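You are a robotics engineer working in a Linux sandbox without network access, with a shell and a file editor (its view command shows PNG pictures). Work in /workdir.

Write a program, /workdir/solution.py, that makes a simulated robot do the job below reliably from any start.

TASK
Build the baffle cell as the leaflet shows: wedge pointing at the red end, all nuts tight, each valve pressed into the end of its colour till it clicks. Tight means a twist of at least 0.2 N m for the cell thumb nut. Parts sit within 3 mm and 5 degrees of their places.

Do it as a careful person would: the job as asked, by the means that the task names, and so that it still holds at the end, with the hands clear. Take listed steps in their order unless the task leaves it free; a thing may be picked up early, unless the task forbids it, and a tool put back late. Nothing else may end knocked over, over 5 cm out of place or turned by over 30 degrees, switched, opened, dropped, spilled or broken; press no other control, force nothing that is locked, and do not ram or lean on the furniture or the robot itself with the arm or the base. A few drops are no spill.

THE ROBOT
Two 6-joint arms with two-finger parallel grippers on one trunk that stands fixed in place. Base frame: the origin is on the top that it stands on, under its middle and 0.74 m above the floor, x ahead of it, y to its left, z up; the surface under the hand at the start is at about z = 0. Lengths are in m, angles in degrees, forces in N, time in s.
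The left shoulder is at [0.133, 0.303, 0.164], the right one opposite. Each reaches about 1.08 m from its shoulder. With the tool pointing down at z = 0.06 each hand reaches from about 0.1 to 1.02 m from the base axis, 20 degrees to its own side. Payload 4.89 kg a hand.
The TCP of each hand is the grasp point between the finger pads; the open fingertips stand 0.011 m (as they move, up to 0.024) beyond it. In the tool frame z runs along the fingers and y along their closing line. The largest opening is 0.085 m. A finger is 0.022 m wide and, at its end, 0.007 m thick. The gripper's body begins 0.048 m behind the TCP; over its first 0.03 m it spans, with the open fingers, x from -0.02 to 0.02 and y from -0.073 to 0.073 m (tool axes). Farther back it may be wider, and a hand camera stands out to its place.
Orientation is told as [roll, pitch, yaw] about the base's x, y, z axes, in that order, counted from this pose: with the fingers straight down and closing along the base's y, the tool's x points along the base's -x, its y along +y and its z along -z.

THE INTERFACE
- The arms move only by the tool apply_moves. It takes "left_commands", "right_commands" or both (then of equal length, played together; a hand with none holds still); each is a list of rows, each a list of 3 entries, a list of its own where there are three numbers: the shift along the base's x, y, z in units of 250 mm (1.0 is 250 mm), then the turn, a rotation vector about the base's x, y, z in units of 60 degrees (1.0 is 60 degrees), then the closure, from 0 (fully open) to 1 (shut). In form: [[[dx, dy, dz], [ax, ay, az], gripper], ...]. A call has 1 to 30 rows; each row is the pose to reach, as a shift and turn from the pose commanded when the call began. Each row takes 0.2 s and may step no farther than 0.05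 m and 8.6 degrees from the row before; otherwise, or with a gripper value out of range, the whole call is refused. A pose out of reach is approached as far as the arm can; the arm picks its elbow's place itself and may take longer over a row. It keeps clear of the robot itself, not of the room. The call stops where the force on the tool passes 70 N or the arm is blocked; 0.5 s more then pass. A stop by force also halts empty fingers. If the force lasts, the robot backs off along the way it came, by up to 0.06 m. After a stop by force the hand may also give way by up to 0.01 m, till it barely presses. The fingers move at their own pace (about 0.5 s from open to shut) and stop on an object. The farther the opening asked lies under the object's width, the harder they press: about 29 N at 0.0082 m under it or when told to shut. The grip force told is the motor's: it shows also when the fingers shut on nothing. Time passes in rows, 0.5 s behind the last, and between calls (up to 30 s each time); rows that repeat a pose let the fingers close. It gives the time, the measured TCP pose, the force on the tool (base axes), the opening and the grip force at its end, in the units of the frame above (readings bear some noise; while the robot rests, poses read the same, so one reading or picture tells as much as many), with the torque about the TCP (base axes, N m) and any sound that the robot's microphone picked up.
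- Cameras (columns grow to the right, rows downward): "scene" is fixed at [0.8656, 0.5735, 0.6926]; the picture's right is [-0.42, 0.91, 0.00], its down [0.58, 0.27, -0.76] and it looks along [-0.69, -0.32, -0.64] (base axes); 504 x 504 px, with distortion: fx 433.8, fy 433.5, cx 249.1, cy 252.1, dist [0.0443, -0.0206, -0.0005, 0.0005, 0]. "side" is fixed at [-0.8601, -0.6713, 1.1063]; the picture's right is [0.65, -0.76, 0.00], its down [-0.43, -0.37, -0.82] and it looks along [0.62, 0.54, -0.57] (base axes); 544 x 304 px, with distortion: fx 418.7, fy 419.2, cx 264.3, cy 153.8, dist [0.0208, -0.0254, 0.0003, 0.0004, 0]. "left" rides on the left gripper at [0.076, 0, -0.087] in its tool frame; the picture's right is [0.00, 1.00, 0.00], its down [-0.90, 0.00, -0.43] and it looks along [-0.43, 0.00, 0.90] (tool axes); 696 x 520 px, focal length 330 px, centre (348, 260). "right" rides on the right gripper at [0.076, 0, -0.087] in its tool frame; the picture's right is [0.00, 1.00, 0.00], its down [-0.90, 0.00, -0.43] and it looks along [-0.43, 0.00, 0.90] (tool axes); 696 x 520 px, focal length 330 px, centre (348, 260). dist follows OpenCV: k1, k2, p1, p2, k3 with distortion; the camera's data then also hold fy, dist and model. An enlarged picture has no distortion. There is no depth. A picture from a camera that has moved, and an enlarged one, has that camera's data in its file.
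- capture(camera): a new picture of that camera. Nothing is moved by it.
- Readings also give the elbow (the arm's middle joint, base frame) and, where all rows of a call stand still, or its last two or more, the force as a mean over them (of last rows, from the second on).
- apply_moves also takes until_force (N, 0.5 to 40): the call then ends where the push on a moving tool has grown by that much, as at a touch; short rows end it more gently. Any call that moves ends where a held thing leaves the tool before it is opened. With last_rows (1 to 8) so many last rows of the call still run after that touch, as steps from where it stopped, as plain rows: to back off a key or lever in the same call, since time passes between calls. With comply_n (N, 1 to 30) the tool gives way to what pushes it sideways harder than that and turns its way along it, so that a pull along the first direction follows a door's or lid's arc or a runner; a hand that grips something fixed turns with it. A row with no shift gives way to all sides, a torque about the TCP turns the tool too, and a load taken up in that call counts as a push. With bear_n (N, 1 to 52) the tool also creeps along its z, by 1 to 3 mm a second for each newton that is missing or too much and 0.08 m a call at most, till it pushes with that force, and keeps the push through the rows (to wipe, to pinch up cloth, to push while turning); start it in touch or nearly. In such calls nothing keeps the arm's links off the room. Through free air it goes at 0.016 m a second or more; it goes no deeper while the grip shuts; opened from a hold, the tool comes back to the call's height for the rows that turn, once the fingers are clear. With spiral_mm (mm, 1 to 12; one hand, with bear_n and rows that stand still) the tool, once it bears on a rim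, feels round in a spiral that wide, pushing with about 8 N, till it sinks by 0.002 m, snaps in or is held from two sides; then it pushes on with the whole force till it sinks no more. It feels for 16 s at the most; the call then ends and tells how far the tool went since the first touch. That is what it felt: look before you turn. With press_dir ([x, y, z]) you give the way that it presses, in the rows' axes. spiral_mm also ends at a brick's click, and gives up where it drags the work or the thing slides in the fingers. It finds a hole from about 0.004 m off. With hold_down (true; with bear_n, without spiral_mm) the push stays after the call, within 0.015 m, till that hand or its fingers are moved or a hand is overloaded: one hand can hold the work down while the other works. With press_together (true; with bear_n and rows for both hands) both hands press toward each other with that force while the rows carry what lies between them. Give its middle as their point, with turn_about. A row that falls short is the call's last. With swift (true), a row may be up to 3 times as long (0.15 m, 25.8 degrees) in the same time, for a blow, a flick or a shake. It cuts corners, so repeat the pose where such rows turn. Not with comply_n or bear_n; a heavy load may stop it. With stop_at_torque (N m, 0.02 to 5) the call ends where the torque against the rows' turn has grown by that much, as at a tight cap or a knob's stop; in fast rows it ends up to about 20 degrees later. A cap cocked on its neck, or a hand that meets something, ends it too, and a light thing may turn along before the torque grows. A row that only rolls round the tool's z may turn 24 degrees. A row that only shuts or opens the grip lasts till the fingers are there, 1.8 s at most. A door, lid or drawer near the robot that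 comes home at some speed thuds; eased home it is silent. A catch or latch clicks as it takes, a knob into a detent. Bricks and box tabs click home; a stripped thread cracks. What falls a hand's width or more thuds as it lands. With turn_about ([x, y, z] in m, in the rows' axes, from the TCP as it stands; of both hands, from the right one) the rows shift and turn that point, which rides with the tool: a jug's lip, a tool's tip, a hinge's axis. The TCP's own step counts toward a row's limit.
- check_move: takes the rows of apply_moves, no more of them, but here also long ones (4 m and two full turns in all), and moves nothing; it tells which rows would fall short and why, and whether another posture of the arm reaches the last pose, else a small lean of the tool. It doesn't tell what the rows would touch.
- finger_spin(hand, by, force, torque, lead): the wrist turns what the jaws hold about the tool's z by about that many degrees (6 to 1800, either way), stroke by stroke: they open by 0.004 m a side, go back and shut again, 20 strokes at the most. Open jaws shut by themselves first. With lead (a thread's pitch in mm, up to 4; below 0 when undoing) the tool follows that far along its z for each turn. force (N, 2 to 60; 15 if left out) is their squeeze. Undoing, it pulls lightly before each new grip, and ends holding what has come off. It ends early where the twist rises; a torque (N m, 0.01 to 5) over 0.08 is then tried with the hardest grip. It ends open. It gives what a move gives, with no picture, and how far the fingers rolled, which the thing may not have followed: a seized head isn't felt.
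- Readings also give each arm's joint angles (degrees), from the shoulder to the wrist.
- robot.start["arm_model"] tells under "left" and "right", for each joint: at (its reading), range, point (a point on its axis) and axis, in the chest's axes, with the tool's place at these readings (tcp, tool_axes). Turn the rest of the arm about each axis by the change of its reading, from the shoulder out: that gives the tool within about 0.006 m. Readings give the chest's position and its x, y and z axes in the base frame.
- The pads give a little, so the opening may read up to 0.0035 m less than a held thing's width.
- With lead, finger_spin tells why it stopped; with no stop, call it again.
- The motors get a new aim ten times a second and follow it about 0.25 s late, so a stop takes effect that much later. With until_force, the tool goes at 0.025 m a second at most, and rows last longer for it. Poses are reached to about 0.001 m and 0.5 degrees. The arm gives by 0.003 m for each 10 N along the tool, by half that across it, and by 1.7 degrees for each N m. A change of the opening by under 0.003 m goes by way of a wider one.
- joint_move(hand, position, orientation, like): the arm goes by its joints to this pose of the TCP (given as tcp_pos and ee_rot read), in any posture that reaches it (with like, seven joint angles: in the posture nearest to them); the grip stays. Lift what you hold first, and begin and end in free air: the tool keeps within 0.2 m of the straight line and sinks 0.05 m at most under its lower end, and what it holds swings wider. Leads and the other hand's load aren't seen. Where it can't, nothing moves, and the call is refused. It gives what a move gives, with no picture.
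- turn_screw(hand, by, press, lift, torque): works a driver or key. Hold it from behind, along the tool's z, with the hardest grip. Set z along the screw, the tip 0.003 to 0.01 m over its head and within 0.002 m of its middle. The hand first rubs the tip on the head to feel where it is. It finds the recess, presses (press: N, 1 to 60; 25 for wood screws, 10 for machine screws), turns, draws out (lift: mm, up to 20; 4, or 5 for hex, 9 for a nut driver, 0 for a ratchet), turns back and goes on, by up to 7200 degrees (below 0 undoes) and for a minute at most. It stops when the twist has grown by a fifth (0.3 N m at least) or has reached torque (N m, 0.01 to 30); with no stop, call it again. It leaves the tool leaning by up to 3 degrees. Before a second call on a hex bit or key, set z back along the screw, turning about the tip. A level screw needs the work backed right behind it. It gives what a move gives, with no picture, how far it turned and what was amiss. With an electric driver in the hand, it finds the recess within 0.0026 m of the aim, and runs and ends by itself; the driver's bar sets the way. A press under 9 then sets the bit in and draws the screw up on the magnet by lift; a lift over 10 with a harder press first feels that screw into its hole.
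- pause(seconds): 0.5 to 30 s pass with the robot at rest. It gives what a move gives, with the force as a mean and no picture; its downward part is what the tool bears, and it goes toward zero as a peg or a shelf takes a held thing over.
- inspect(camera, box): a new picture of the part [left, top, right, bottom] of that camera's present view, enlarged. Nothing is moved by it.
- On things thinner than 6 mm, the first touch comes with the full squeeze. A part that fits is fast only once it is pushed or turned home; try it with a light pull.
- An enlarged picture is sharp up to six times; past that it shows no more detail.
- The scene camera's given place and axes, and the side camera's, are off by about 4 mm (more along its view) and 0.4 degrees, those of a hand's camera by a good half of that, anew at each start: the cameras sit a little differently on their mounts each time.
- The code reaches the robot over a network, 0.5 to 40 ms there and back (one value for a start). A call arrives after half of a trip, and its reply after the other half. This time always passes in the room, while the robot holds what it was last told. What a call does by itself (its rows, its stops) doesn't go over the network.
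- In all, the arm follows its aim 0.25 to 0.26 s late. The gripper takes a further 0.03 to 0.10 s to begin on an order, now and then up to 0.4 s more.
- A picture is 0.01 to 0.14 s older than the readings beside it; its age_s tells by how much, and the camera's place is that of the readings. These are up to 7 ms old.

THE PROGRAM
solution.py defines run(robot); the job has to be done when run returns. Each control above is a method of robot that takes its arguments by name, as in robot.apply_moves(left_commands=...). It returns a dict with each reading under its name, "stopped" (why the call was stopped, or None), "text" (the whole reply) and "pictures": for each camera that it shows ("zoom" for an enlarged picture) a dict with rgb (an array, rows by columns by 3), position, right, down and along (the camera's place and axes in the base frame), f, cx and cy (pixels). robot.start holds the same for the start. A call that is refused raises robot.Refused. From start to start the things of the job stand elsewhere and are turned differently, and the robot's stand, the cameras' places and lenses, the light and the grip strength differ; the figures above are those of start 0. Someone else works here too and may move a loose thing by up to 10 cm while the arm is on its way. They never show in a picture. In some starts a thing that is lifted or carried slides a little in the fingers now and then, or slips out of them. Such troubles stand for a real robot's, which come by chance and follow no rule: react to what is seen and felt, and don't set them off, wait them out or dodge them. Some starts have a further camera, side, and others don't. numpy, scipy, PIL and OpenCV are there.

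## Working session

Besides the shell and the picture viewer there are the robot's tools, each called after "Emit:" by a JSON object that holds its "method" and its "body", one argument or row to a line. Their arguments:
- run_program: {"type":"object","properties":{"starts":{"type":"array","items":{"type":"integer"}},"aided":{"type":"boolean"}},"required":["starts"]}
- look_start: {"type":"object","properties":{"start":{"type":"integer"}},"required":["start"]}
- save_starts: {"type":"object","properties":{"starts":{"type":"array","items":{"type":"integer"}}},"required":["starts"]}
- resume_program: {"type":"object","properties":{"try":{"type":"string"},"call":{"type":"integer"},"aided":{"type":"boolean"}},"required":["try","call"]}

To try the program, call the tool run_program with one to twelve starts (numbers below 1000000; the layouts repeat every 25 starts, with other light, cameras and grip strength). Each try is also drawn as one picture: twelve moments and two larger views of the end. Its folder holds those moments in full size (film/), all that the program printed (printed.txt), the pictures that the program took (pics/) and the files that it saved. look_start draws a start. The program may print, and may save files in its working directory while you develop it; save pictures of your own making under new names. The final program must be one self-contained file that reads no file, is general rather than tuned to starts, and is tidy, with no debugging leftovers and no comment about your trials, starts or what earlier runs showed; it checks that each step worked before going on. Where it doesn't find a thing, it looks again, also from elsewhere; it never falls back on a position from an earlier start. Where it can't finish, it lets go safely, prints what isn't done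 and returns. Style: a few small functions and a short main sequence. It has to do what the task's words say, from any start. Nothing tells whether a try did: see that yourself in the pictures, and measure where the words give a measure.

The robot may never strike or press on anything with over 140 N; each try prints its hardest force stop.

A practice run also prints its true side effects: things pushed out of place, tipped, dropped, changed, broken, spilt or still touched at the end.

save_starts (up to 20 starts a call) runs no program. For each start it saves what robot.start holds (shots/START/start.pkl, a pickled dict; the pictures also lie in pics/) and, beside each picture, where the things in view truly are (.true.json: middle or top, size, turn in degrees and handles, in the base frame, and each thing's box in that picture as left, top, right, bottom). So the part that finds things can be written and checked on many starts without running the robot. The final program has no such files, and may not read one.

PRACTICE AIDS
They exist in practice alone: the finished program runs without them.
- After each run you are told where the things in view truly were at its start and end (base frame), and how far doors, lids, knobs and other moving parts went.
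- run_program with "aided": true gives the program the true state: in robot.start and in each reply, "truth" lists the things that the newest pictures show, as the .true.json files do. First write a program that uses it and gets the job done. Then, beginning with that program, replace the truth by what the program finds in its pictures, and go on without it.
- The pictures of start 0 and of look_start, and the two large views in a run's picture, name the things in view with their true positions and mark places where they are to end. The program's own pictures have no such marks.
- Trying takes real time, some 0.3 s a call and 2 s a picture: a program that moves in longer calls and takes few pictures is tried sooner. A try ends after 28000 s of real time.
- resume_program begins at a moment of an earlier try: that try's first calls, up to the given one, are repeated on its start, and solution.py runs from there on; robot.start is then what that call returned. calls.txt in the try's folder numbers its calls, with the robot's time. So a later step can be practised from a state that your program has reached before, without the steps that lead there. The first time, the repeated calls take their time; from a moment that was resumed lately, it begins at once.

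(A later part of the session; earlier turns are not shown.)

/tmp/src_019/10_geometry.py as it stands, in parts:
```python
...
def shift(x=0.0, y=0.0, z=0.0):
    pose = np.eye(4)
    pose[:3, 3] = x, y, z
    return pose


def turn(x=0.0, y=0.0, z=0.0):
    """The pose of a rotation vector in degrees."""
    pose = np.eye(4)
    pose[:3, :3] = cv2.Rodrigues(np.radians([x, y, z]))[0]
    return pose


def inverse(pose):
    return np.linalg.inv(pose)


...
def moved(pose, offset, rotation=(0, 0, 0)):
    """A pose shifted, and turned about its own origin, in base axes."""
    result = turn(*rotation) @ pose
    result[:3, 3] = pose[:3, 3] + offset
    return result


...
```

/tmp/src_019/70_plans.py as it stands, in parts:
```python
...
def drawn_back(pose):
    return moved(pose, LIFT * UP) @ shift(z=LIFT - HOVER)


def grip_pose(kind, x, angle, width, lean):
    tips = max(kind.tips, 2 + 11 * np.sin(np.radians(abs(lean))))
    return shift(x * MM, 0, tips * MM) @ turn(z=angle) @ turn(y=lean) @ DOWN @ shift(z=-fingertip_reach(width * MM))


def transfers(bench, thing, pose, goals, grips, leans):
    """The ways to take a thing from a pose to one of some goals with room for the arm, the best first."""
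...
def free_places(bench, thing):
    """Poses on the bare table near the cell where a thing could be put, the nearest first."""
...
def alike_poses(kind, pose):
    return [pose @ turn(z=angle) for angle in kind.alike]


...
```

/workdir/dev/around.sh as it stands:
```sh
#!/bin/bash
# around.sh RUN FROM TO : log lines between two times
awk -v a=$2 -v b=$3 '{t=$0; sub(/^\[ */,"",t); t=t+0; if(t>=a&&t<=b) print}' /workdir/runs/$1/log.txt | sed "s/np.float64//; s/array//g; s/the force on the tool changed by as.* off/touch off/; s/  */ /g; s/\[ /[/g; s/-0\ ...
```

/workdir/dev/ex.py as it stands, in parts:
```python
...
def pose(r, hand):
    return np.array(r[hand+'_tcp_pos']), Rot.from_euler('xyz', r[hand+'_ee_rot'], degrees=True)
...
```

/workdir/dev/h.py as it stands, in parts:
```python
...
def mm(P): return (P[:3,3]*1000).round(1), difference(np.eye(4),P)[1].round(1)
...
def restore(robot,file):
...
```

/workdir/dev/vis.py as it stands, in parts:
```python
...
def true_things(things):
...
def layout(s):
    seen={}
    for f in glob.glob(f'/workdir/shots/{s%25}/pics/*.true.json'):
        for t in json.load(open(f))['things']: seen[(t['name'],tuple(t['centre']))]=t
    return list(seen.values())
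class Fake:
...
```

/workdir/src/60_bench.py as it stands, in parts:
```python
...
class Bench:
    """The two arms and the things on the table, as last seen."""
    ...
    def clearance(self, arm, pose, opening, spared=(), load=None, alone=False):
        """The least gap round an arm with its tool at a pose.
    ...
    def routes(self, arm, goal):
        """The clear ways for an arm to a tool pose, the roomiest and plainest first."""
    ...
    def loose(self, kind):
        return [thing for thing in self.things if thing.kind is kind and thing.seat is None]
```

View /tmp/a.jpg

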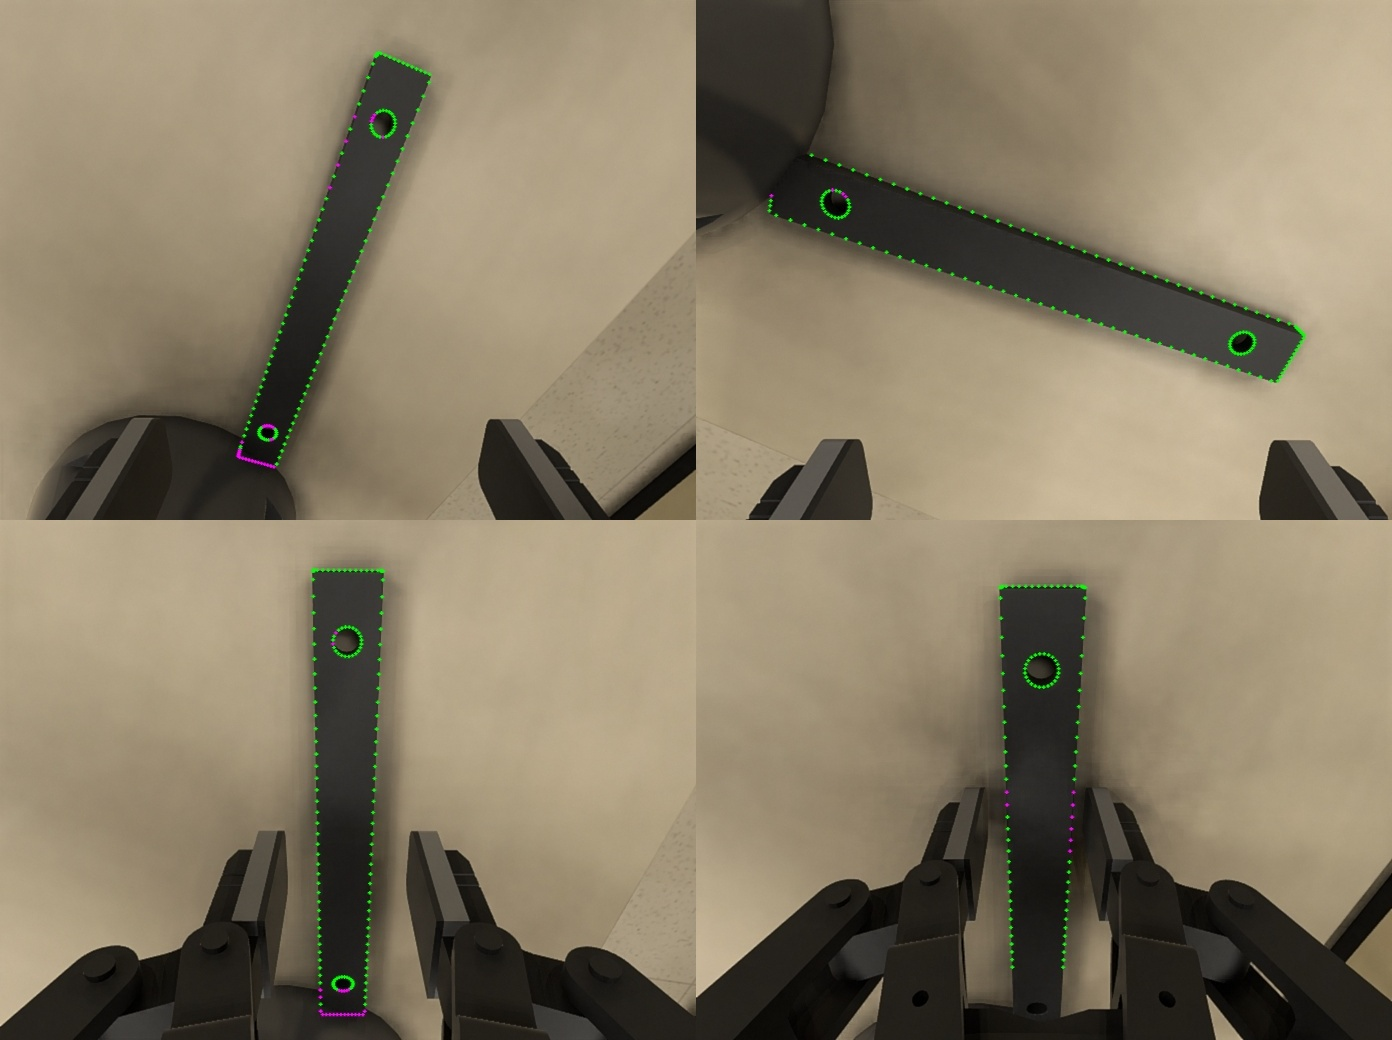

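```bash
cd /workdir/dev; cat > t14.py <<'E'
from h import *
def bench_for(s):
    b=Bench(Fake(s%25)); T=true_things(layout(s)); b.things=T; b.cell=[t for t in T if t.kind is CELL][0]
    for a in b.arms: a.pose=a.parked
    return b
if __name__=='__main__':
  for s in range(25):
    b=bench_for(s); out=[]
    for t in b.things:
        if t.kind is not STRIP: continue
        r=''
        for arm in b.arms:
            best=[]
            for (x,a,w),lean in itertools.product(STRIP.grips+STRIP.end_grips,sum(LEANS,())):
                g=grip_pose(STRIP,x,a,w,lean); P=t.pose@g
                c=min(b.clearance(arm,moved(P,.004*UP),w*MM+PLAY,[t],alone=True),b.clearance(arm,drawn_back(P),w*MM+PLAY,[t],(STRIP.shape,inverse(g)),alone=True))
                if c>0.002: best.append((x,a,lean))
            r+=f" {arm.name[0]}{len(best)}/{sum((x,a) in [g[:2] for g in STRIP.grips] for x,a,l in best)}"
        out.append(f"{(t.pose[:2,3]*1000).round().astype(int)}{r}")
    print(s,(b.arms[0].foot*1000).round(),*out)
E
python3 t14.py; grep -h "choose spacer\|examine spacer" ../runs/020_start133/log.txt | head -4 | cut -c1-150;  grep -h "choose spacer\|examine spacer" ../runs/020_start148/log.txt | sed -n 5,9p | cut -c1-150
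```

```text
0 [ 60. 420. 164.] [194 406] l8/0 r17/3 [203 574] l27/6 r0/0
1 [ 60. 420. 164.] [118 616] l23/4 r0/0 [251 569] l32/6 r13/3
2 [ 60. 420. 164.] [235 491] l11/2 r23/4 [313 502] l47/8 r25/5
3 [ 60. 420. 164.] [ 94 233] l26/5 r33/6 [218 376] l17/3 r37/8
4 [ 60. 420. 164.] [ 59 197] l12/2 r20/5 [270 309] l26/5 r49/10
5 [ 60. 420. 164.] [140 562] l11/2 r0/0 [267 664] l80/16 r0/0
6 [ 60. 420. 164.] [ 99 227] l26/5 r35/6 [282 365] l33/7 r29/6
7 [ 60. 420. 164.] [136 190] l29/7 r55/11 [278 380] l29/6 r23/4
8 [ 60. 420. 164.] [175 415] l9/0 r18/2 [187 623] l36/8 r0/0
9 [ 60. 420. 164.] [255 411] l20/3 r40/8 [182 253] l25/5 r50/10
10 [ 60. 420. 164.] [227 210] l34/7 r67/13 [245 361] l18/2 r23/5
11 [ 60. 420. 164.] [182 231] l16/4 r52/12 [300 275] l49/9 r53/11
12 [ 60. 420. 164.] [116 297] l8/0 r24/6 [279 323] l35/7 r50/10
13 [ 60. 420. 164.] [113 148] l67/13 r50/10 [416 257] l76/16 r48/10
14 [ 60. 420. 164.] [142 260] l18/4 r25/6 [262 459] l21/3 r31/7
15 [ 60. 420. 164.] [135 207] l17/4 r50/10 [282 451] l28/6 r35/7
16 [ 60. 420. 164.] [119 172] l16/4 r42/9 [238 394] l18/4 r42/8
17 [ 60. 420. 164.] [157 124] l47/9 r58/12 [198 340] l16/3 r29/6
18 [ 60. 420. 164.] [276 359] l29/5 r22/5 [ 55 252] l14/3 r18/4
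19 [ 60. 420. 164.] [172 256] l30/6 r42/9 [153 565] l8/1 r12/2
20 [ 60. 420. 164.] [241 623] l23/4 r2/0 [125 578] l20/4 r0/0
21 [ 60. 420. 164.] [342 356] l19/4 r43/9 [123 113] l16/4 r24/5
22 [ 60. 420. 164.] [191 162] l40/8 r62/12 [210 374] l18/4 r37/9
23 [ 60. 420. 164.] [173 411] l7/0 r3/0 [265 422] l18/2 r35/7
24 [ 60. 420. 164.] [203 413] l9/0 r36/7 [128 173] l30/7 r51/12
[ 525.2 #314] o037 examine spacer strip right 1.0 [175.7 414.2  -0. ] [-0.   0.  95.5] moved [-0.3  0.2 -0. ] [-0.   0.  -0.5]
[ 526.9 #318] choose spacer strip None 0.6
[ 526.9 #318] choose spacer strip None 0.7
[ 526.9 #318] choose spacer strip None 0.7
[ 563.1 #332] o040 examine spacer strip right 0.71 [320.6 113.8  13.8] [ -0.   -0.  110.4] moved [0.5 0.2 0.8] [-0.   0.  -0.1]
[ 569.9 #338] o041 examine spacer strip right 1.0 [172.7 411.5  -0. ] [ 0.  -0.  77.2] moved [-3.3 -2.5 -0. ] [ 0.   0.  -0.8]
[ 569.9 #338] choose spacer strip None 0.0
[ 569.9 #338] choose spacer strip None 0.4
[ 569.9 #338] choose spacer strip None 0.4
```

```bash
cd /workdir/dev; ls ../runs/020_start133/state* ../runs/020_start148/state* ../runs/020_start131/state*| tr '\n' ' '; cat > t15.py <<'E'
from h import *
import time
for run,st,pose in (('020_start133','',shift(.1757,.4142)@turn(z=95.5)),('020_start148','',shift(.1727,.4115)@turn(z=77.2))):
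    f=sorted(glob.glob(f'../runs/{run}/state*'))[-1]
    b,steps=restore(Fake(int(run[-3:])%25),f[8:])
    for a in b.arms: a.pose=a.meant=a.parked; a.width=.085
    s=min(b.loose(STRIP),key=lambda t:gap(t.pose,pose)[0]); s.pose=pose
    print(run,[(t.kind.name,*mm(t.pose)[0]) for t in b.things if gap(t.pose,pose)[0]<.25])
    for arm in b.arms:
        for (x,a,w),lean in itertools.product(STRIP.grips+STRIP.end_grips,sum(LEANS,())):
            g=grip_pose(STRIP,x,a,w,lean); P=s.pose@g
            c=[b.clearance(arm,P,w*MM+PLAY,[s],alone=True),b.clearance(arm,moved(P,.004*UP),w*MM+PLAY,[s],alone=True),b.clearance(arm,drawn_back(P),w*MM+PLAY,[s],alone=True),b.clearance(arm,drawn_back(P),w*MM+PLAY,[s],(STRIP.shape,inverse(g)),alone=True)]
            if min(c)>-0.003: print(arm.name,x,a,lean,(np.array(c)*1000).round(1), next(b.routes(arm,drawn_back(P)),None) is not None)
E
python3 t15.py
```

```text
../runs/020_start131/state0127.pkl ../runs/020_start131/state0171.pkl ../runs/020_start131/state0215.pkl ../runs/020_start131/state0259.pkl ../runs/020_start131/state0558.pkl ../runs/020_start131/state0602.pkl ../runs/020_start131/state0646.pkl ../runs/020_start131/state0680.pkl ../runs/020_start131/state0724.pkl ../runs/020_start131/state0758.pkl ../runs/020_start131/state0802.pkl ../runs/020_start131/state0836.pkl ../runs/020_start131/state0881.pkl ../runs/020_start131/state0915.pkl ../runs/020_start131/state0960.pkl ../runs/020_start133/state0161.pkl ../runs/020_start133/state0261.pkl ../runs/020_start133/state0308.pkl ../runs/020_start148/state0129.pkl ../runs/020_start148/state0173.pkl ../runs/020_start148/state0217.pkl ../runs/020_start148/state0332.pkl 020_start133 [('cell base', np.float64(316.1), np.float64(291.5), np.float64(0.0)), ('wedge baffle', np.float64(317.3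), np.float64(343.5), np.float64(13.0)), ('spacer strip', np.float64(185.0), np.float64(621.0), np.float64(0.0)), ('spacer strip', np.float64(175.7), np.float64(414.2), np.float64(0.0)), ('diamond baffle', np.float64(316.1), np.float64(291.5), np.float64(13.0)), ('bar baffle', np.float64(315.5), np.float64(239.2), np.float64(13.0))]
left -85 0 -30 [ 2.7  6.7 43.7 40.7] True
left -85 0 -45 [ 2.6  6.6 39.7 39.7] True
left -85 180 30 [ 2.7  6.7 43.7 40.7] True
left -85 180 45 [ 2.6  6.6 39.7 39.7] True
left -85 180 58 [ 2.4  6.4 22.2 22.2] True
left -55 0 -45 [ 2.6  6.6 39.8 39.8] True
left -55 180 45 [ 2.6  6.6 39.8 39.8] True
left -55 180 58 [ 2.4  6.4 28.1 28.1] True
left 85 0 58 [ 2.4  6.4 31.  30.2] True
right -27 0 -30 [ 2.7  6.7 22.9 22.9] True
right -27 0 -45 [ 2.6  6.6 32.8 32.8] True
right -85 0 0 [ 2.8  6.8 12.2 12.2] True
right -85 0 -15 [ 2.8  6.8 36.8 36.8] True
right -85 0 -30 [ 2.7  6.7 43.7 40.7] True
right -85 0 -45 [ 2.6  6.6 34.  34. ] True
right -85 180 0 [ 2.8  6.8 20.6 20.6] True
right -85 180 15 [ 2.8  6.8 31.8 31.8] True
right -85 180 30 [ 2.7  6.7 43.7 40.7] True
right -85 180 45 [ 2.6  6.6 34.  34. ] True
right -85 180 58 [ 0.6  4.6 22.2 22.2] True
right -55 0 -15 [ 2.8  6.8 17.1 17.1] True
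right -55 0 -30 [ 2.7  6.7 44.6 40.7] True
right -55 0 -45 [ 2.6  6.6 33.5 33.5] True
right -55 180 15 [ 2.8  6.8 23.4 23.4] True
right -55 180 30 [ 2.7  6.7 40.9 40.7] True
right -55 180 45 [ 2.6  6.6 33.5 33.5] True
right -55 180 58 [ 0.   4.  28.1 28.1] True
020_start148 [('spacer strip', np.float64(172.7), np.float64(411.5), np.float64(0.0)), ('window', np.float64(407.0), np.float64(381.0), np.float64(0.0))]
left -85 0 -45 [ 2.6  6.6 38.2 34.3] True
left -85 180 45 [ 2.6  6.6 38.2 34.3] True
left -85 180 58 [ 2.4  6.4 14.9 14.9] True
left -55 180 58 [-1.5  2.5 18.7 18.7] True
left 55 0 58 [ 2.4  6.4 38.6 36.2] True
left 85 0 45 [ 2.6  6.6 45.9 38.1] True
left 85 0 58 [ 2.4  6.4 38.6 36.2] True
right -85 0 -15 [ 2.8  6.8 12.9 12.9] True
right -85 0 -30 [ 2.7  6.7 40.2 37.9] True
right -55 0 -30 [ 2.1  2.  17.1 17.1] True
right -55 0 -45 [2.6 6.6 0.8 0.8] True
```

```bash
cd /workdir/dev; cat > t16.py <<'E'
from h import *
import time
for run,st,pose in (('020_start133','',shift(.1757,.4142)@turn(z=95.5)),('020_start148','',shift(.1727,.4115)@turn(z=77.2))):
    f=sorted(glob.glob(f'../runs/{run}/state*'))[-1]
    b,steps=restore(Fake(int(run[-3:])%25),f[8:])
    for a in b.arms: a.pose=a.meant=a.parked; a.width=.085
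    s=min(b.loose(STRIP),key=lambda t:gap(t.pose,pose)[0]); s.pose=pose
    print([(t.kind.name,*mm(t.pose)[0].round().astype(int).tolist()) for t in b.things])
    t0=time.time(); F=list(free_places(b,s)); print(len(F),time.time()-t0)
    goals=alike_poses(STRIP,b.cell.pose@steps[4].seat)
    for p in F:
        m=[round(x.merit,1) for x in transfers(b,s,p,goals,STRIP.grips,(0,))]
        n=transfers(b,s,s.pose,alike_poses(STRIP,p),STRIP.grips+STRIP.end_grips,sum(LEANS,()))
        print(mm(p)[0][:2],mm(p)[1][2],m[:2],len(n))
E
python3 t16.py; ../dev/around.sh 020_start133 520 530 200
```

```text
[('cell base', 316, 292, 0), ('wedge baffle', 317, 344, 13), ('leaflet', 515, 315, 0), ('spacer strip', 185, 621, 0), ('spacer strip', 176, 414, 0), ('diamond baffle', 316, 292, 13), ('bar baffle', 316, 239, 13), ('thumb nut', 404, 63, 0), ('thumb nut', 437, 3, 0), ('thumb nut', 311, 45, 0), ('thumb nut', 332, -66, 0), ('red valve', 413, 271, 0), ('blue valve', 486, 390, 0), ('window', 401, 558, 0), ('fitting stand', 425, 369, 0)]
6 0.18235349655151367
[240.  491.5] 45.0 [] 6
[240.   41.5] 135.0 [np.float64(7.9), np.float64(7.8)] 40
[240.   -8.5] 0.0 [np.float64(8.0), np.float64(7.6)] 26
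[240.   -8.5] 90.0 [np.float64(8.1), np.float64(7.6)] 32
[240.  -58.5] 90.0 [np.float64(8.1), np.float64(7.6)] 35
[240.  -58.5] 135.0 [np.float64(7.8), np.float64(7.8)] 32
[('cell base', 289, 102, 0), ('wedge baffle', 271, 151, 13), ('diamond baffle', 289, 102, 13), ('bar baffle', 307, 53, 13), ('leaflet', 524, 132, 0), ('spacer strip', 321, 114, 14), ('spacer strip', 173, 412, 0), ('thumb nut', 245, -102, 0), ('thumb nut', 257, -195, 0), ('thumb nut', 386, -246, 0), ('thumb nut', 323, -117, 0), ('red valve', 449, -25, 0), ('blue valve', 476, 177, 0), ('window', 407, 381, 0), ('fitting stand', 425, 171, 0)]
5 0.16869449615478516
[240.  352.1] 45.0 [np.float64(7.2), np.float64(6.3)] 10
[ 380.  -147.9] 45.0 [np.float64(7.4), np.float64(6.5)] 6
[ 240.  -247.9] 0.0 [np.float64(6.4), np.float64(6.3)] 10
[ 240.  -247.9] 135.0 [np.float64(5.8), np.float64(5.6)] 6
[ 310.  -247.9] 45.0 [np.float64(7.3), np.float64(6.6)] 9
[525.2 #314] o037 examine spacer strip right 1.0 [175.7 414.2 0 ] [0 0 95.5] moved [-0.3 0.2 0 ] [0 0 -0.5]
[526.9 #318] choose spacer strip None 0.6
[526.9 #318] detour spacer strip
[526.9 #318] choose spacer strip None 0.7
[526.9 #318] choose spacer strip None 0.7
[526.9 #318] choose spacer strip None 0.7
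[526.9 #318] Setback: no hand can get at the spacer strip.
```

```bash
cd /workdir; wc -l src/*.py dev/*.py; cat src/10_geometry.py src/20_shapes.py src/25_parts.py
```

```text
   67 src/10_geometry.py
   92 src/20_shapes.py
   66 src/25_parts.py
  160 src/30_vision.py
   87 src/35_plan_view.py
   68 src/40_body.py
  147 src/50_arm.py
  127 src/60_bench.py
  183 src/65_looking.py
  107 src/70_plans.py
  102 src/80_handling.py
  163 src/90_main.py
   36 dev/ex.py
   18 dev/g1.py
   23 dev/g2.py
   20 dev/g3.py
   97 dev/h.py
   14 dev/mont.py
   12 dev/sol_dev.py
   10 dev/t1.py
   12 dev/t10.py
   21 dev/t11.py
   15 dev/t12.py
    9 dev/t13.py
   20 dev/t14.py
   13 dev/t15.py
   14 dev/t16.py
   18 dev/t2.py
   12 dev/t3.py
   23 dev/t4.py
   12 dev/t5.py
   13 dev/t6.py
   18 dev/t7.py
   16 dev/t8.py
   19 dev/t9.py
   13 dev/tile.py
   73 dev/vis.py
   25 dev/vis0.py
 1945 total
"""Builds the baffle cell: baffles, spacer strips, window, thumb nuts, valves."""
import functools
import itertools
from contextlib import suppress
from dataclasses import dataclass

import cv2
import numpy as np
from scipy.spatial.distance import cdist
from scipy.spatial.transform import Rotation

MM = 0.001
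UP = np.array([0.0, 0.0, 1.0])


# ---------------------------------------------------------------- poses

def shift(x=0.0, y=0.0, z=0.0):
    pose = np.eye(4)
    pose[:3, 3] = x, y, z
    return pose


def turn(x=0.0, y=0.0, z=0.0):
    """The pose of a rotation vector in degrees."""
    pose = np.eye(4)
    pose[:3, :3] = cv2.Rodrigues(np.radians([x, y, z]))[0]
    return pose


def inverse(pose):
    return np.linalg.inv(pose)


def apply(pose, points):
    return points @ pose[:3, :3].T + pose[:3, 3]


def unit(vectors):
    return vectors / (np.linalg.norm(vectors, axis=-1, keepdims=True) + 1e-12)


def difference(start, end):
    """Shift and rotation vector (degrees) from one pose to another, in base axes."""
    rotation = Rotation.from_matrix(end[:3, :3] @ start[:3, :3].T)
    return end[:3, 3] - start[:3, 3], rotation.as_rotvec(degrees=True)


def moved(pose, offset, rotation=(0, 0, 0)):
    """A pose shifted, and turned about its own origin, in base axes."""
    result = turn(*rotation) @ pose
    result[:3, 3] = pose[:3, 3] + offset
    return result


def gap(first, second):
    """Distance and angle between two poses."""
    return tuple(np.linalg.norm(part) for part in difference(first, second))


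def tilt(pose):
    return np.degrees(np.arccos(np.clip(pose[2, 2], -1, 1)))


def swing(start, end):
    """The least rotation vector (degrees) that takes one direction into another."""
    return unit(np.cross(start, end)) * np.degrees(np.arccos(np.clip(start @ end, -1, 1)))
# ---------------------------------------------------------------- shapes (sizes in mm)

def outline(corners, z):
    return np.c_[corners, np.full(len(corners), z)] * MM


def oblong(length, width, z, x=0, y=0):
    return outline(np.array([[-1, -1], [1, -1], [1, 1], [-1, 1]]) * [length / 2, width / 2] + [x, y], z)


def circle(diameter, z, x=0, y=0, corners=24):
    angles = np.arange(corners) * 2 * np.pi / corners
    return outline(np.c_[np.cos(angles), np.sin(angles)] * diameter / 2 + [x, y], z)


def sample_edges(starts, ends, faces, other_faces):
    """Rows of [point, direction, normal of one face, normal of the other] along straight edges."""
    rows = []
    for start, end, face, other in np.stack(np.broadcast_arrays(starts, ends, faces, other_faces), 1):
        length = np.linalg.norm(end - start)
        count = int(np.ceil(min(length / (1.7 * MM), 8 + length / (6.1 * MM))))
        rows += [np.r_[start + (end - start) * (i + 0.5) / count, unit(end - start), face, other]
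                 for i in range(count)]
    return np.array(rows)


class Solid:
    """A convex body between two outlines. With a tone, its silhouette is looked for in pictures."""

    def __init__(self, low, high, tone=None):
        self.tone, self.corners = tone, np.vstack([low, high])
        low_next, high_next = np.roll(low, -1, 0), np.roll(high, -1, 0)
        axis = unit(np.cross(low[1] - low[0], low[2] - low[1]))
        sides = unit(np.cross(low_next - low, high - low))
        self.normals = np.vstack([sides, axis, -axis])
        self.offsets = np.sum(self.normals * np.vstack([low, high[0], low[0]]), 1)
        self.edges = np.vstack([sample_edges(low, low_next, sides, -axis),
                                sample_edges(high, high_next, sides, axis),
                                sample_edges(low, high, sides, np.roll(sides, 1, 0))])

    def distance(self, points):
        return (points @ self.normals.T - self.offsets).max(-1)

    def hides(self, points, eye):
        """Which points lie behind this body as seen from the eye."""
        height = points @ self.normals.T - self.offsets + 0.2 * MM
        slope = (eye - points) @ self.normals.T + 1e-15
        enters = np.where(slope < 0, -height / slope, 0).max(1)
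        leaves = np.where(slope > 0, -height / slope, 1).min(1)
        return enters < leaves


class Rim:
    """The rim of a hole in a top face; the tone is that of the inside."""

    def __init__(self, corners, tone):
        following = np.roll(corners, -1, 0)
        outward = unit(np.cross(following - corners, UP))
        self.tone = tone
        self.edges = sample_edges(corners, following, 0.01 * outward + UP, 0.01 * outward - UP)


def box(length, width, bottom, top, x=0, y=0, tone=None):
    return Solid(oblong(length, width, bottom, x, y), oblong(length, width, top, x, y), tone)


def rod(diameter, bottom, top, x=0, y=0, tone=None):
    return Solid(circle(diameter, bottom, x, y), circle(diameter, top, x, y), tone)


def slab(corners, top, tone=None):
    return Solid(outline(corners, 0), outline(corners, top), tone)


class Shape:
    """Solids, the rims of holes in them, and panes: solids that one sees through."""

    def __init__(self, solids, rims=(), panes=()):
        self.opaque, self.solids = solids, [*solids, *panes]
        self.corners = np.vstack([solid.corners for solid in self.solids])
        shown = [feature for feature in [*solids, *rims] if feature.tone]
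        self.edges = np.vstack([np.zeros((0, 12))] + [feature.edges for feature in shown])
        self.tones = np.array([feature.tone for feature in shown for _ in feature.edges])

    def distance(self, pose, points):
        local = apply(inverse(pose), points)
        return np.min([solid.distance(local) for solid in self.solids], 0)

    def hides(self, pose, points, eye):
        back = inverse(pose)
        points, eye = apply(back, points), apply(back, eye)
        return np.any([solid.hides(points, eye) for solid in self.opaque], 0)
# ---------------------------------------------------------------- the parts, as the leaflet draws them
# The cell's x runs from the red end to the blue end. Each part's origin is on its underside.

STUDS = [(x, y) for x in (-78, 78) for y in (-33, 33)]
PLATE_TOP, KEY_TOP, PORT_TOP, SLEEVE_TOP, STUD_TOP = 13, 19, 35, 35, 51
ALL_ROUND = range(0, 360, 15)


@dataclass(frozen=True, eq=False)
class Kind:
    name: str
    shape: Shape
    marks: list               # (tone, outline): the patches that it shows from above
    turns: range              # the turns to look for it in, degrees
    alike: tuple = (0, 180)   # the turns that leave it the same
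    grips: tuple = ()         # (place along x in mm, turn of the hand in degrees, width in mm)
    end_grips: tuple = ()     # further grips, good only for fetching it to a better place
    tips: float = 2           # height of the fingertips over its underside while held, mm


def round_grips(width):
    return tuple((0, angle, width) for angle in ALL_ROUND)


def valve_kind(colour):
    spout = Solid(*(apply(turn(x=-90), circle(6.1, z, y=-29.4)) for z in (7.6, 19.7)), "edge")
    collar = Solid(*(apply(turn(z=30), circle(17.5, z, corners=6)) for z in (13.7, 18.5)), "crease")
    shape = Shape([rod(20.5, 44.3, 56.5, tone=colour), spout, box(15.2, 15.2, 20, 38.5, tone="crease"), collar,
                   rod(9.6, 0, 13.7, tone="edge")])
    return Kind(f"{colour} valve", shape, [(colour, circle(21, 52))], range(1), (0,), round_grips(21), tips=44)


def baffle_kind(name, tone, corners, alike, grips):
    shape = Shape([slab(corners, 10, tone)], [Rim(oblong(11, 4.9, 10), "edge")])
    return Kind(name, shape, [(tone, outline(corners, 7))], range(0, 360 // len(alike), 15), alike, grips)


CELL = Kind("cell base", Shape(
    [box(280, 100, 0, PLATE_TOP),
     box(38.5, 87.5, PLATE_TOP, 31, x=-120.1, tone="red"), rod(18.6, 31, PORT_TOP, x=-120.1, tone="green"),
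     box(38.5, 87.5, PLATE_TOP, 31, x=120.1, tone="blue"), rod(18.6, 31, PORT_TOP, x=120.1, tone="yellow"),
     *[rod(7.8, PLATE_TOP, STUD_TOP - 0.7, x, y) for x, y in STUDS]]),
    [("red", oblong(39, 88, 28, x=-120)), ("blue", oblong(39, 88, 28, x=120))], range(0, 360, 4), (0,))
WEDGE = baffle_kind("wedge baffle", "yellow", [(-16.8, 0), (-2.9, -12.9), (11.9, -12.9), (11.9, 12.9), (-2.9, 12.9)],
                    (0,), ((4, 0, 26), (4, 180, 26)))
DIAMOND = baffle_kind("diamond baffle", "green", [(-17.7, 0), (0, -14.8), (17.7, 0), (0, 14.8)],
                      (0, 180), tuple((0, angle, 23) for angle in (39.8, 140.2, 219.8, 320.2)))
BAR = baffle_kind("bar baffle", "orange", [(-8.8, -15.8), (8.8, -15.8), (8.8, 15.8), (-8.8, 15.8)],
                  (0, 180), ((0, 90, 18), (0, 270, 18), (0, 0, 32), (0, 180, 32)))
STRIP = Kind("spacer strip",
             Shape([box(198, 21.5, 0, 10, tone="dark")], [Rim(circle(9.4, 10, x), "edge") for x in (-78, 78)]),
             [("dark", oblong(198, 23, 7))], range(0, 180, 3), grips=((-27, 0, 22), (27, 180, 22)),
             end_grips=tuple((x, angle, 22) for x in (-85, -55, 55, 85) for angle in (0, 180)))
WINDOW = Kind("window", Shape(
    [rod(21.8, 4, 29.5), *[rod(12, 4, 12.5, x, y) for x, y in STUDS]],
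    [Rim(circle(21.8, 29.5), "light"), *[Rim(circle(8.8, 12.5, x, y), "dark") for x, y in STUDS]], [box(198, 88, 0, 4)]),
    [("glass", oblong(198, 88, 3)), ("light", circle(22, 28)), *[("dark", circle(10, 12, x, y)) for x, y in STUDS]],
    range(0, 180, 3), grips=round_grips(22), tips=13)
NUT = Kind("thumb nut", Shape([rod(27, 5.5, 14.3, tone="yellow"), rod(16, 0, 5.5)], [Rim(circle(8.7, 15), "edge")]),
           [("brass", circle(27, 11))], range(1), tuple(ALL_ROUND), round_grips(27), tips=4)
RED_VALVE, BLUE_VALVE = valve_kind("red"), valve_kind("blue")
STAND = Kind("fitting stand", Shape([box(110, 40, 0, 20)]), [("metal", oblong(112, 42, 16))], range(0, 180, 5))
LEAFLET = Kind("leaflet", Shape([Solid(oblong(195, 420, 0, x=97.5), oblong(10, 420, 268, x=145), "edge")]),
               [("paper", oblong(14, 420, 3, x=7))], range(-20, 21), (0,))
VALVES = RED_VALVE, BLUE_VALVE
INVENTORY = CELL, LEAFLET, STRIP, STRIP, WEDGE, DIAMOND, BAR, NUT, NUT, NUT, NUT, *VALVES, WINDOW, STAND
```

```bash
cd /workdir; cat src/30_vision.py src/35_plan_view.py
```

```text
# ---------------------------------------------------------------- fitting shapes to pictures

COLOUR_TONES = {"red": (1, -1, 0), "blue": (-1, 0, 1), "green": (-1, 1, 0),
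                "yellow": (0.5, 0.5, -1), "orange": (1, 0, -1)}
EDGE_STEP = 0.05                                   # the least change of tone that counts as an edge


def tone_image(rgb, tone):
    """How much each pixel is of a tone. Colours are told apart from shading."""
    rgb = rgb.astype(np.float32)
    if tone in COLOUR_TONES:
        return rgb @ np.float32(COLOUR_TONES[tone]) / (rgb.sum(-1) + 30)
    return np.log(rgb.mean(-1) + 40) * (-0.5 if tone == "dark" else 0.5)


class View:
    """A picture with the pose of its camera, and the things known to stand in its way."""

    def __init__(self, picture, pose, screens=()):
        self.picture, self.pose, self.screens = picture, pose, list(screens)
        self.size, self.images = np.array(picture["rgb"].shape[1::-1]), {}

    def rgb(self):
        return cv2.GaussianBlur(self.picture["rgb"].astype(np.float32), (0, 0), 0.8)

    def pixels(self, points):
        local = apply(inverse(self.pose), points)
        centre = np.array([self.picture["cx"], self.picture["cy"]]) - 0.5
        return local[..., :2] / np.maximum(local[..., 2:], 1e-3) * self.picture["f"] + centre

    def pixel_size(self, point):
        return np.linalg.norm(point - self.pose[:3, 3]) / self.picture["f"]

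    def shows(self, points):
        pixels, eye = self.pixels(points), self.pose[:3, 3]
        shown = ((pixels > 3) & (pixels < self.size - 4)).all(1)
        for shape, pose in self.screens:
            shown[shown] = ~shape.hides(pose, points[shown], eye)
        return shown

    def sample(self, points, tone=None):
        if tone not in self.images:
            self.images[tone] = tone_image(self.rgb, tone) if tone else self.rgb
        return self.look_up(self.images[tone], points)

    def look_up(self, image, points):
        pixels = self.pixels(points).astype(np.float32)
        return cv2.remap(image, pixels[..., 0], pixels[..., 1], cv2.INTER_LINEAR, borderMode=cv2.BORDER_REPLICATE)


def silhouette(shape, pose, view):
    """The visible edge points of a shape: places, directions, outward normals and tones."""
    eye = view.pose[:3, 3]
    points = apply(pose, shape.edges[:, :3])
    along, face, other = (shape.edges[:, i:i + 3] @ pose[:3, :3].T for i in (3, 6, 9))
    rays = unit(eye - points)
    facing = np.sum([np.sum(normal * rays, 1) > 0 for normal in (face, other)], 0)
    keep = (facing == 1) | (facing == 2) & (shape.tones == "crease")
    keep[keep] = view.shows(points[keep])
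    keep[keep] = ~shape.hides(pose, points[keep], eye)
    outward = unit(np.cross(along, rays))
    outward *= np.sign(np.sum(outward * (face + other), 1))[:, None]
    return points[keep], along[keep], outward[keep], shape.tones[keep]


def find_edges(view, points, along, outward, tones, reach):
    """For each edge point: how far outward the picture has its edge, and how clear that is (0 to 1)."""
    if not len(points):
        return np.zeros(0), np.zeros(0)
    step = max(0.7 * view.pixel_size(points.mean(0)), reach / 14)
    count = int(np.ceil(reach / step)) + 1
    steps = np.arange(-count - 2, count + 3) * step
    drops = np.zeros((len(points), 2 * count + 1))
    for tone in set(tones):
        rows = tones == tone
        line = points[rows, None] + outward[rows, None] * steps[:, None]
        profile = np.mean([view.sample(line + along[rows, None] * side * MM, tone)
                           for side in (-0.5, 0, 0.5)], 0)
        drop = (profile[:, :-4] + profile[:, 1:-3] - profile[:, 3:-1] - profile[:, 4:]) / 2
        drops[rows] = np.abs(drop) if tone in ("edge", "crease") else drop
    steps = steps[2:-2]
    peaks = (drops[:, 1:-1] >= drops[:, :-2]) & (drops[:, 1:-1] > drops[:, 2:])
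    merit = np.sqrt(np.maximum(drops, 0)) * np.exp(-0.5 * (steps / max(reach, 2 * step)) ** 2)
    best = np.argmax(merit[:, 1:-1] * peaks, 1) + 1
    rows = np.arange(len(points))
    before, peak, after = (drops[rows, best + i] for i in (-1, 0, 1))
    fraction = np.clip((after - before) / (2 * (2 * peak - before - after) + 1e-9), -0.5, 0.5)
    return steps[best] + fraction * step, np.clip(peak / EDGE_STEP - 0.3, 0, 1) * peaks[rows, best - 1]


def twist_rows(points, outward, origin):
    """How far edges move outward (mm) for each mm of shift and each degree of turn about the origin."""
    return np.c_[outward, np.cross(points - origin, outward) * np.radians(1) / MM]


def solve_robustly(rows, offsets, weights, spread, drift, tolerance):
    """Least squares that ignores stray edges; the sum of drift and result is held to its spread."""
    stiffness = 1 / np.maximum(spread, 1e-4) ** 2
    change = np.zeros(rows.shape[1])
    for scale in tolerance * np.array([4, 2, 1, 1]):
        trust = weights / (1 + ((offsets - rows @ change) / scale) ** 2) ** 2
        weighted = rows.T * trust
        change = np.linalg.solve(weighted @ rows + np.diag(stiffness), weighted @ offsets - stiffness * drift)
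    return change


def narrowing(reach):
    """Search widths from the first reach down to the last."""
    return [*np.geomspace(reach, 0.8 * MM, max(2, int(2.5 * np.log2(reach / (0.5 * MM))))), 0.8 * MM]


def hits(shape, pose, views, within=0.45 * MM):
    """For each visible edge point of a shape, how clearly the pictures show it where it should be."""
    found = []
    for view in views:
        slack = max(within, 1.6 * view.pixel_size(pose[:3, 3]))
        offsets, clarity = find_edges(view, *silhouette(shape, pose, view), 3 * slack)
        found.append(clarity * (np.abs(offsets) < slack))
    return np.concatenate(found)


def match(shape, pose, views):
    """The share of a shape's visible edges that the pictures show."""
    found = hits(shape, pose, views)
    return found.sum() / max(len(found), 20)


def support(shape, pose, views, within=0.45 * MM):
    """How much the pictures speak for a pose; edges that it hides count for nothing."""
    return np.sum(hits(shape, pose, views, within) - 0.25)


def fit(shape, pose, views, spread, reach, camera_spread=(0,) * 6):
    """Move a shape onto its edges, which lie within a reach of it.

    spread: how free it is along (mm) and about (degrees) each axis. With a camera_spread the views'
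    cameras are moved too, all alike in their own axes.
    """
    drift = np.zeros(12)
    for width in narrowing(reach):
        rows, offsets, weights = [], [], []
        for view in views:
            points, along, outward, tones = silhouette(shape, pose, view)
            offset, clarity = find_edges(view, points, along, outward, tones, width)
            rows.append(np.c_[twist_rows(points, outward, pose[:3, 3]),
                              -twist_rows(apply(inverse(view.pose), points), outward @ view.pose[:3, :3], 0)])
            offsets.append(offset / MM)
            weights.append(clarity)
        change = solve_robustly(np.vstack(rows), np.concatenate(offsets), np.concatenate(weights),
                                np.r_[spread, camera_spread], drift, width / MM / 2)
        drift += change
        pose = moved(pose, change[:3] * MM, change[3:6])
        for view in views:
            view.pose = view.pose @ moved(np.eye(4), change[6:9] * MM, change[9:])
    return pose


def best_fit(shape, guesses, views, spread, reach):
    return max((fit(shape, guess, views, spread, reach) for guess in guesses), key=lambda pose: support(shape, pose, views))
# ---------------------------------------------------------------- finding things on the table

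TILE = 3 * MM
GRID = np.stack(np.meshgrid(np.arange(-0.1, 0.7, TILE), np.arange(-0.6, 0.85, TILE), [0.0], indexing="ij"), -1)[:, :, 0]
# Colours are measured from the table's own. Strong ones: hue and its spread (degrees), full saturation.
HUES = {"red": (2, 12, 0.5), "orange": (30, 10, 0.4), "brass": (82, 28, 0.25), "yellow": (81, 8, 0.75),
        "green": (151, 20, 0.35), "blue": (-112, 20, 0.45)}
TINTS = {"table": (0, 0, 0.03), "metal": (-0.06, -0.115, 0.035), "paper": (-0.03, -0.065, 0.03),
         "glass": (-0.042, 0, 0.018)}


def likeness(rgb, tone):
    """How much each pixel is of a tone, from 0 to 1. The table's colour is (1, 1, 1)."""
    light = rgb.mean(-1)
    u, v = (rgb[..., 0] - rgb[..., 1]) / (light + 0.02), (rgb[..., 1] - rgb[..., 2]) / (light + 0.02)
    if tone in HUES:
        hue, spread, full = HUES[tone]
        strength = np.clip(2 * np.hypot(u, v) / full - 1, 0, 1)
        return strength * np.exp(-0.5 * ((np.degrees(np.arctan2(v, u)) - hue) / spread) ** 2)
    if tone in TINTS:
        tint_u, tint_v, spread = TINTS[tone]
        return np.clip(5 * light - 2.5, 0, 1) * np.exp(-0.5 * ((u - tint_u) ** 2 + (v - tint_v) ** 2) / spread ** 2)
    return np.clip((0.74 - light) / 0.26 if tone == "dark" else (light - 1) / 0.3, 0, 1)


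def paint(corners, size, grown=0):
    """The pixels that the hull of some corners covers."""
    canvas = np.zeros(size, np.uint8)
    cv2.fillConvexPoly(canvas, cv2.convexHull(np.int32(np.round(corners * 16))), 1, shift=4)
    return cv2.dilate(canvas, cv2.getStructuringElement(cv2.MORPH_ELLIPSE, (2 * grown + 1, 2 * grown + 1)))


def stencil(corners):
    """A filter that tells how much more lies within an outline than round it."""
    half = int(np.abs(corners[:, :2]).max() / TILE) + 5
    size, fine = 2 * half + 1, (corners[:, 1::-1] / TILE + half) * 3 + 1
    inside, wider = (cv2.resize(np.float32(paint(fine, (3 * size, 3 * size), grown)), (size, size),
                                interpolation=cv2.INTER_AREA) for grown in (0, 9))
    return inside / inside.sum() - 1.4 * (wider - inside) / (wider - inside).sum()


class PlanView:
    """The table from above, pieced together from some views."""

    def __init__(self, views):
        self.views, self.weights, self.colours, self.maps = views, [], [], {}
        coarse = GRID[2::4, 2::4]
        for view in views:
            shown = np.uint8(view.shows(coarse.reshape(-1, 3))).reshape(coarse.shape[:2])
            shown = cv2.resize(shown, GRID.shape[1::-1], interpolation=cv2.INTER_NEAREST)
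            steepness = view.pose[2, 3] / np.linalg.norm(GRID - view.pose[:3, 3], axis=-1)
            weight = np.float32(cv2.erode(shown, np.ones((3, 3))) * steepness ** 3)
            self.weights.append(weight)
            self.colours.append(view.rgb / np.median(view.sample(GRID)[weight > 0.4], 0))
        self.interest = np.clip(0.4 + 2 * cv2.GaussianBlur(self.map("table", 0), (0, 0), 0.03 / TILE), 0, 1)

    def map(self, tone, height):
        if (tone, height) not in self.maps:
            total = sum(weight * view.look_up(likeness(colours, tone), GRID + height * UP)
                        for view, colours, weight in zip(self.views, self.colours, self.weights))
            self.maps[tone, height] = total / (sum(self.weights) + 1e-3)
        return self.maps[tone, height]

    def claim(self, kind, pose):
        """Paint over a known thing, so that it is not found again."""
        self.maps = {}
        for (view, colours), solid in itertools.product(zip(self.views, self.colours), kind.shape.solids):
            corners = apply(pose, solid.corners)
            if solid.tone and apply(inverse(view.pose), corners)[:, 2].min() > 0:
                colours[paint(view.pixels(corners), colours.shape[:2], 3) > 0] = 1

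    def favour(self, place):
        """Think less of what lies far from a place."""
        self.interest *= np.clip((0.8 - np.linalg.norm(GRID - place, axis=-1)) / 0.38, 0, 1)

    def find(self, kind, height, trust=1):
        """How likely the likeliest pose is for a kind of thing with its underside at a height, and that pose."""
        best = -1, None
        for angle in kind.turns:
            pose = shift(z=height) @ turn(z=angle)
            scores = trust * np.mean([cv2.filter2D(self.map(tone, round(height + corners[0, 2], 3)) * self.interest, -1,
                                                   stencil(apply(pose, corners)), borderType=cv2.BORDER_REPLICATE)
                                      for tone, corners in kind.marks], 0)
            place = np.unravel_index(scores.argmax(), scores.shape)
            if scores[place] > best[0]:
                best = scores[place], moved(pose, GRID[place])
        return best
```

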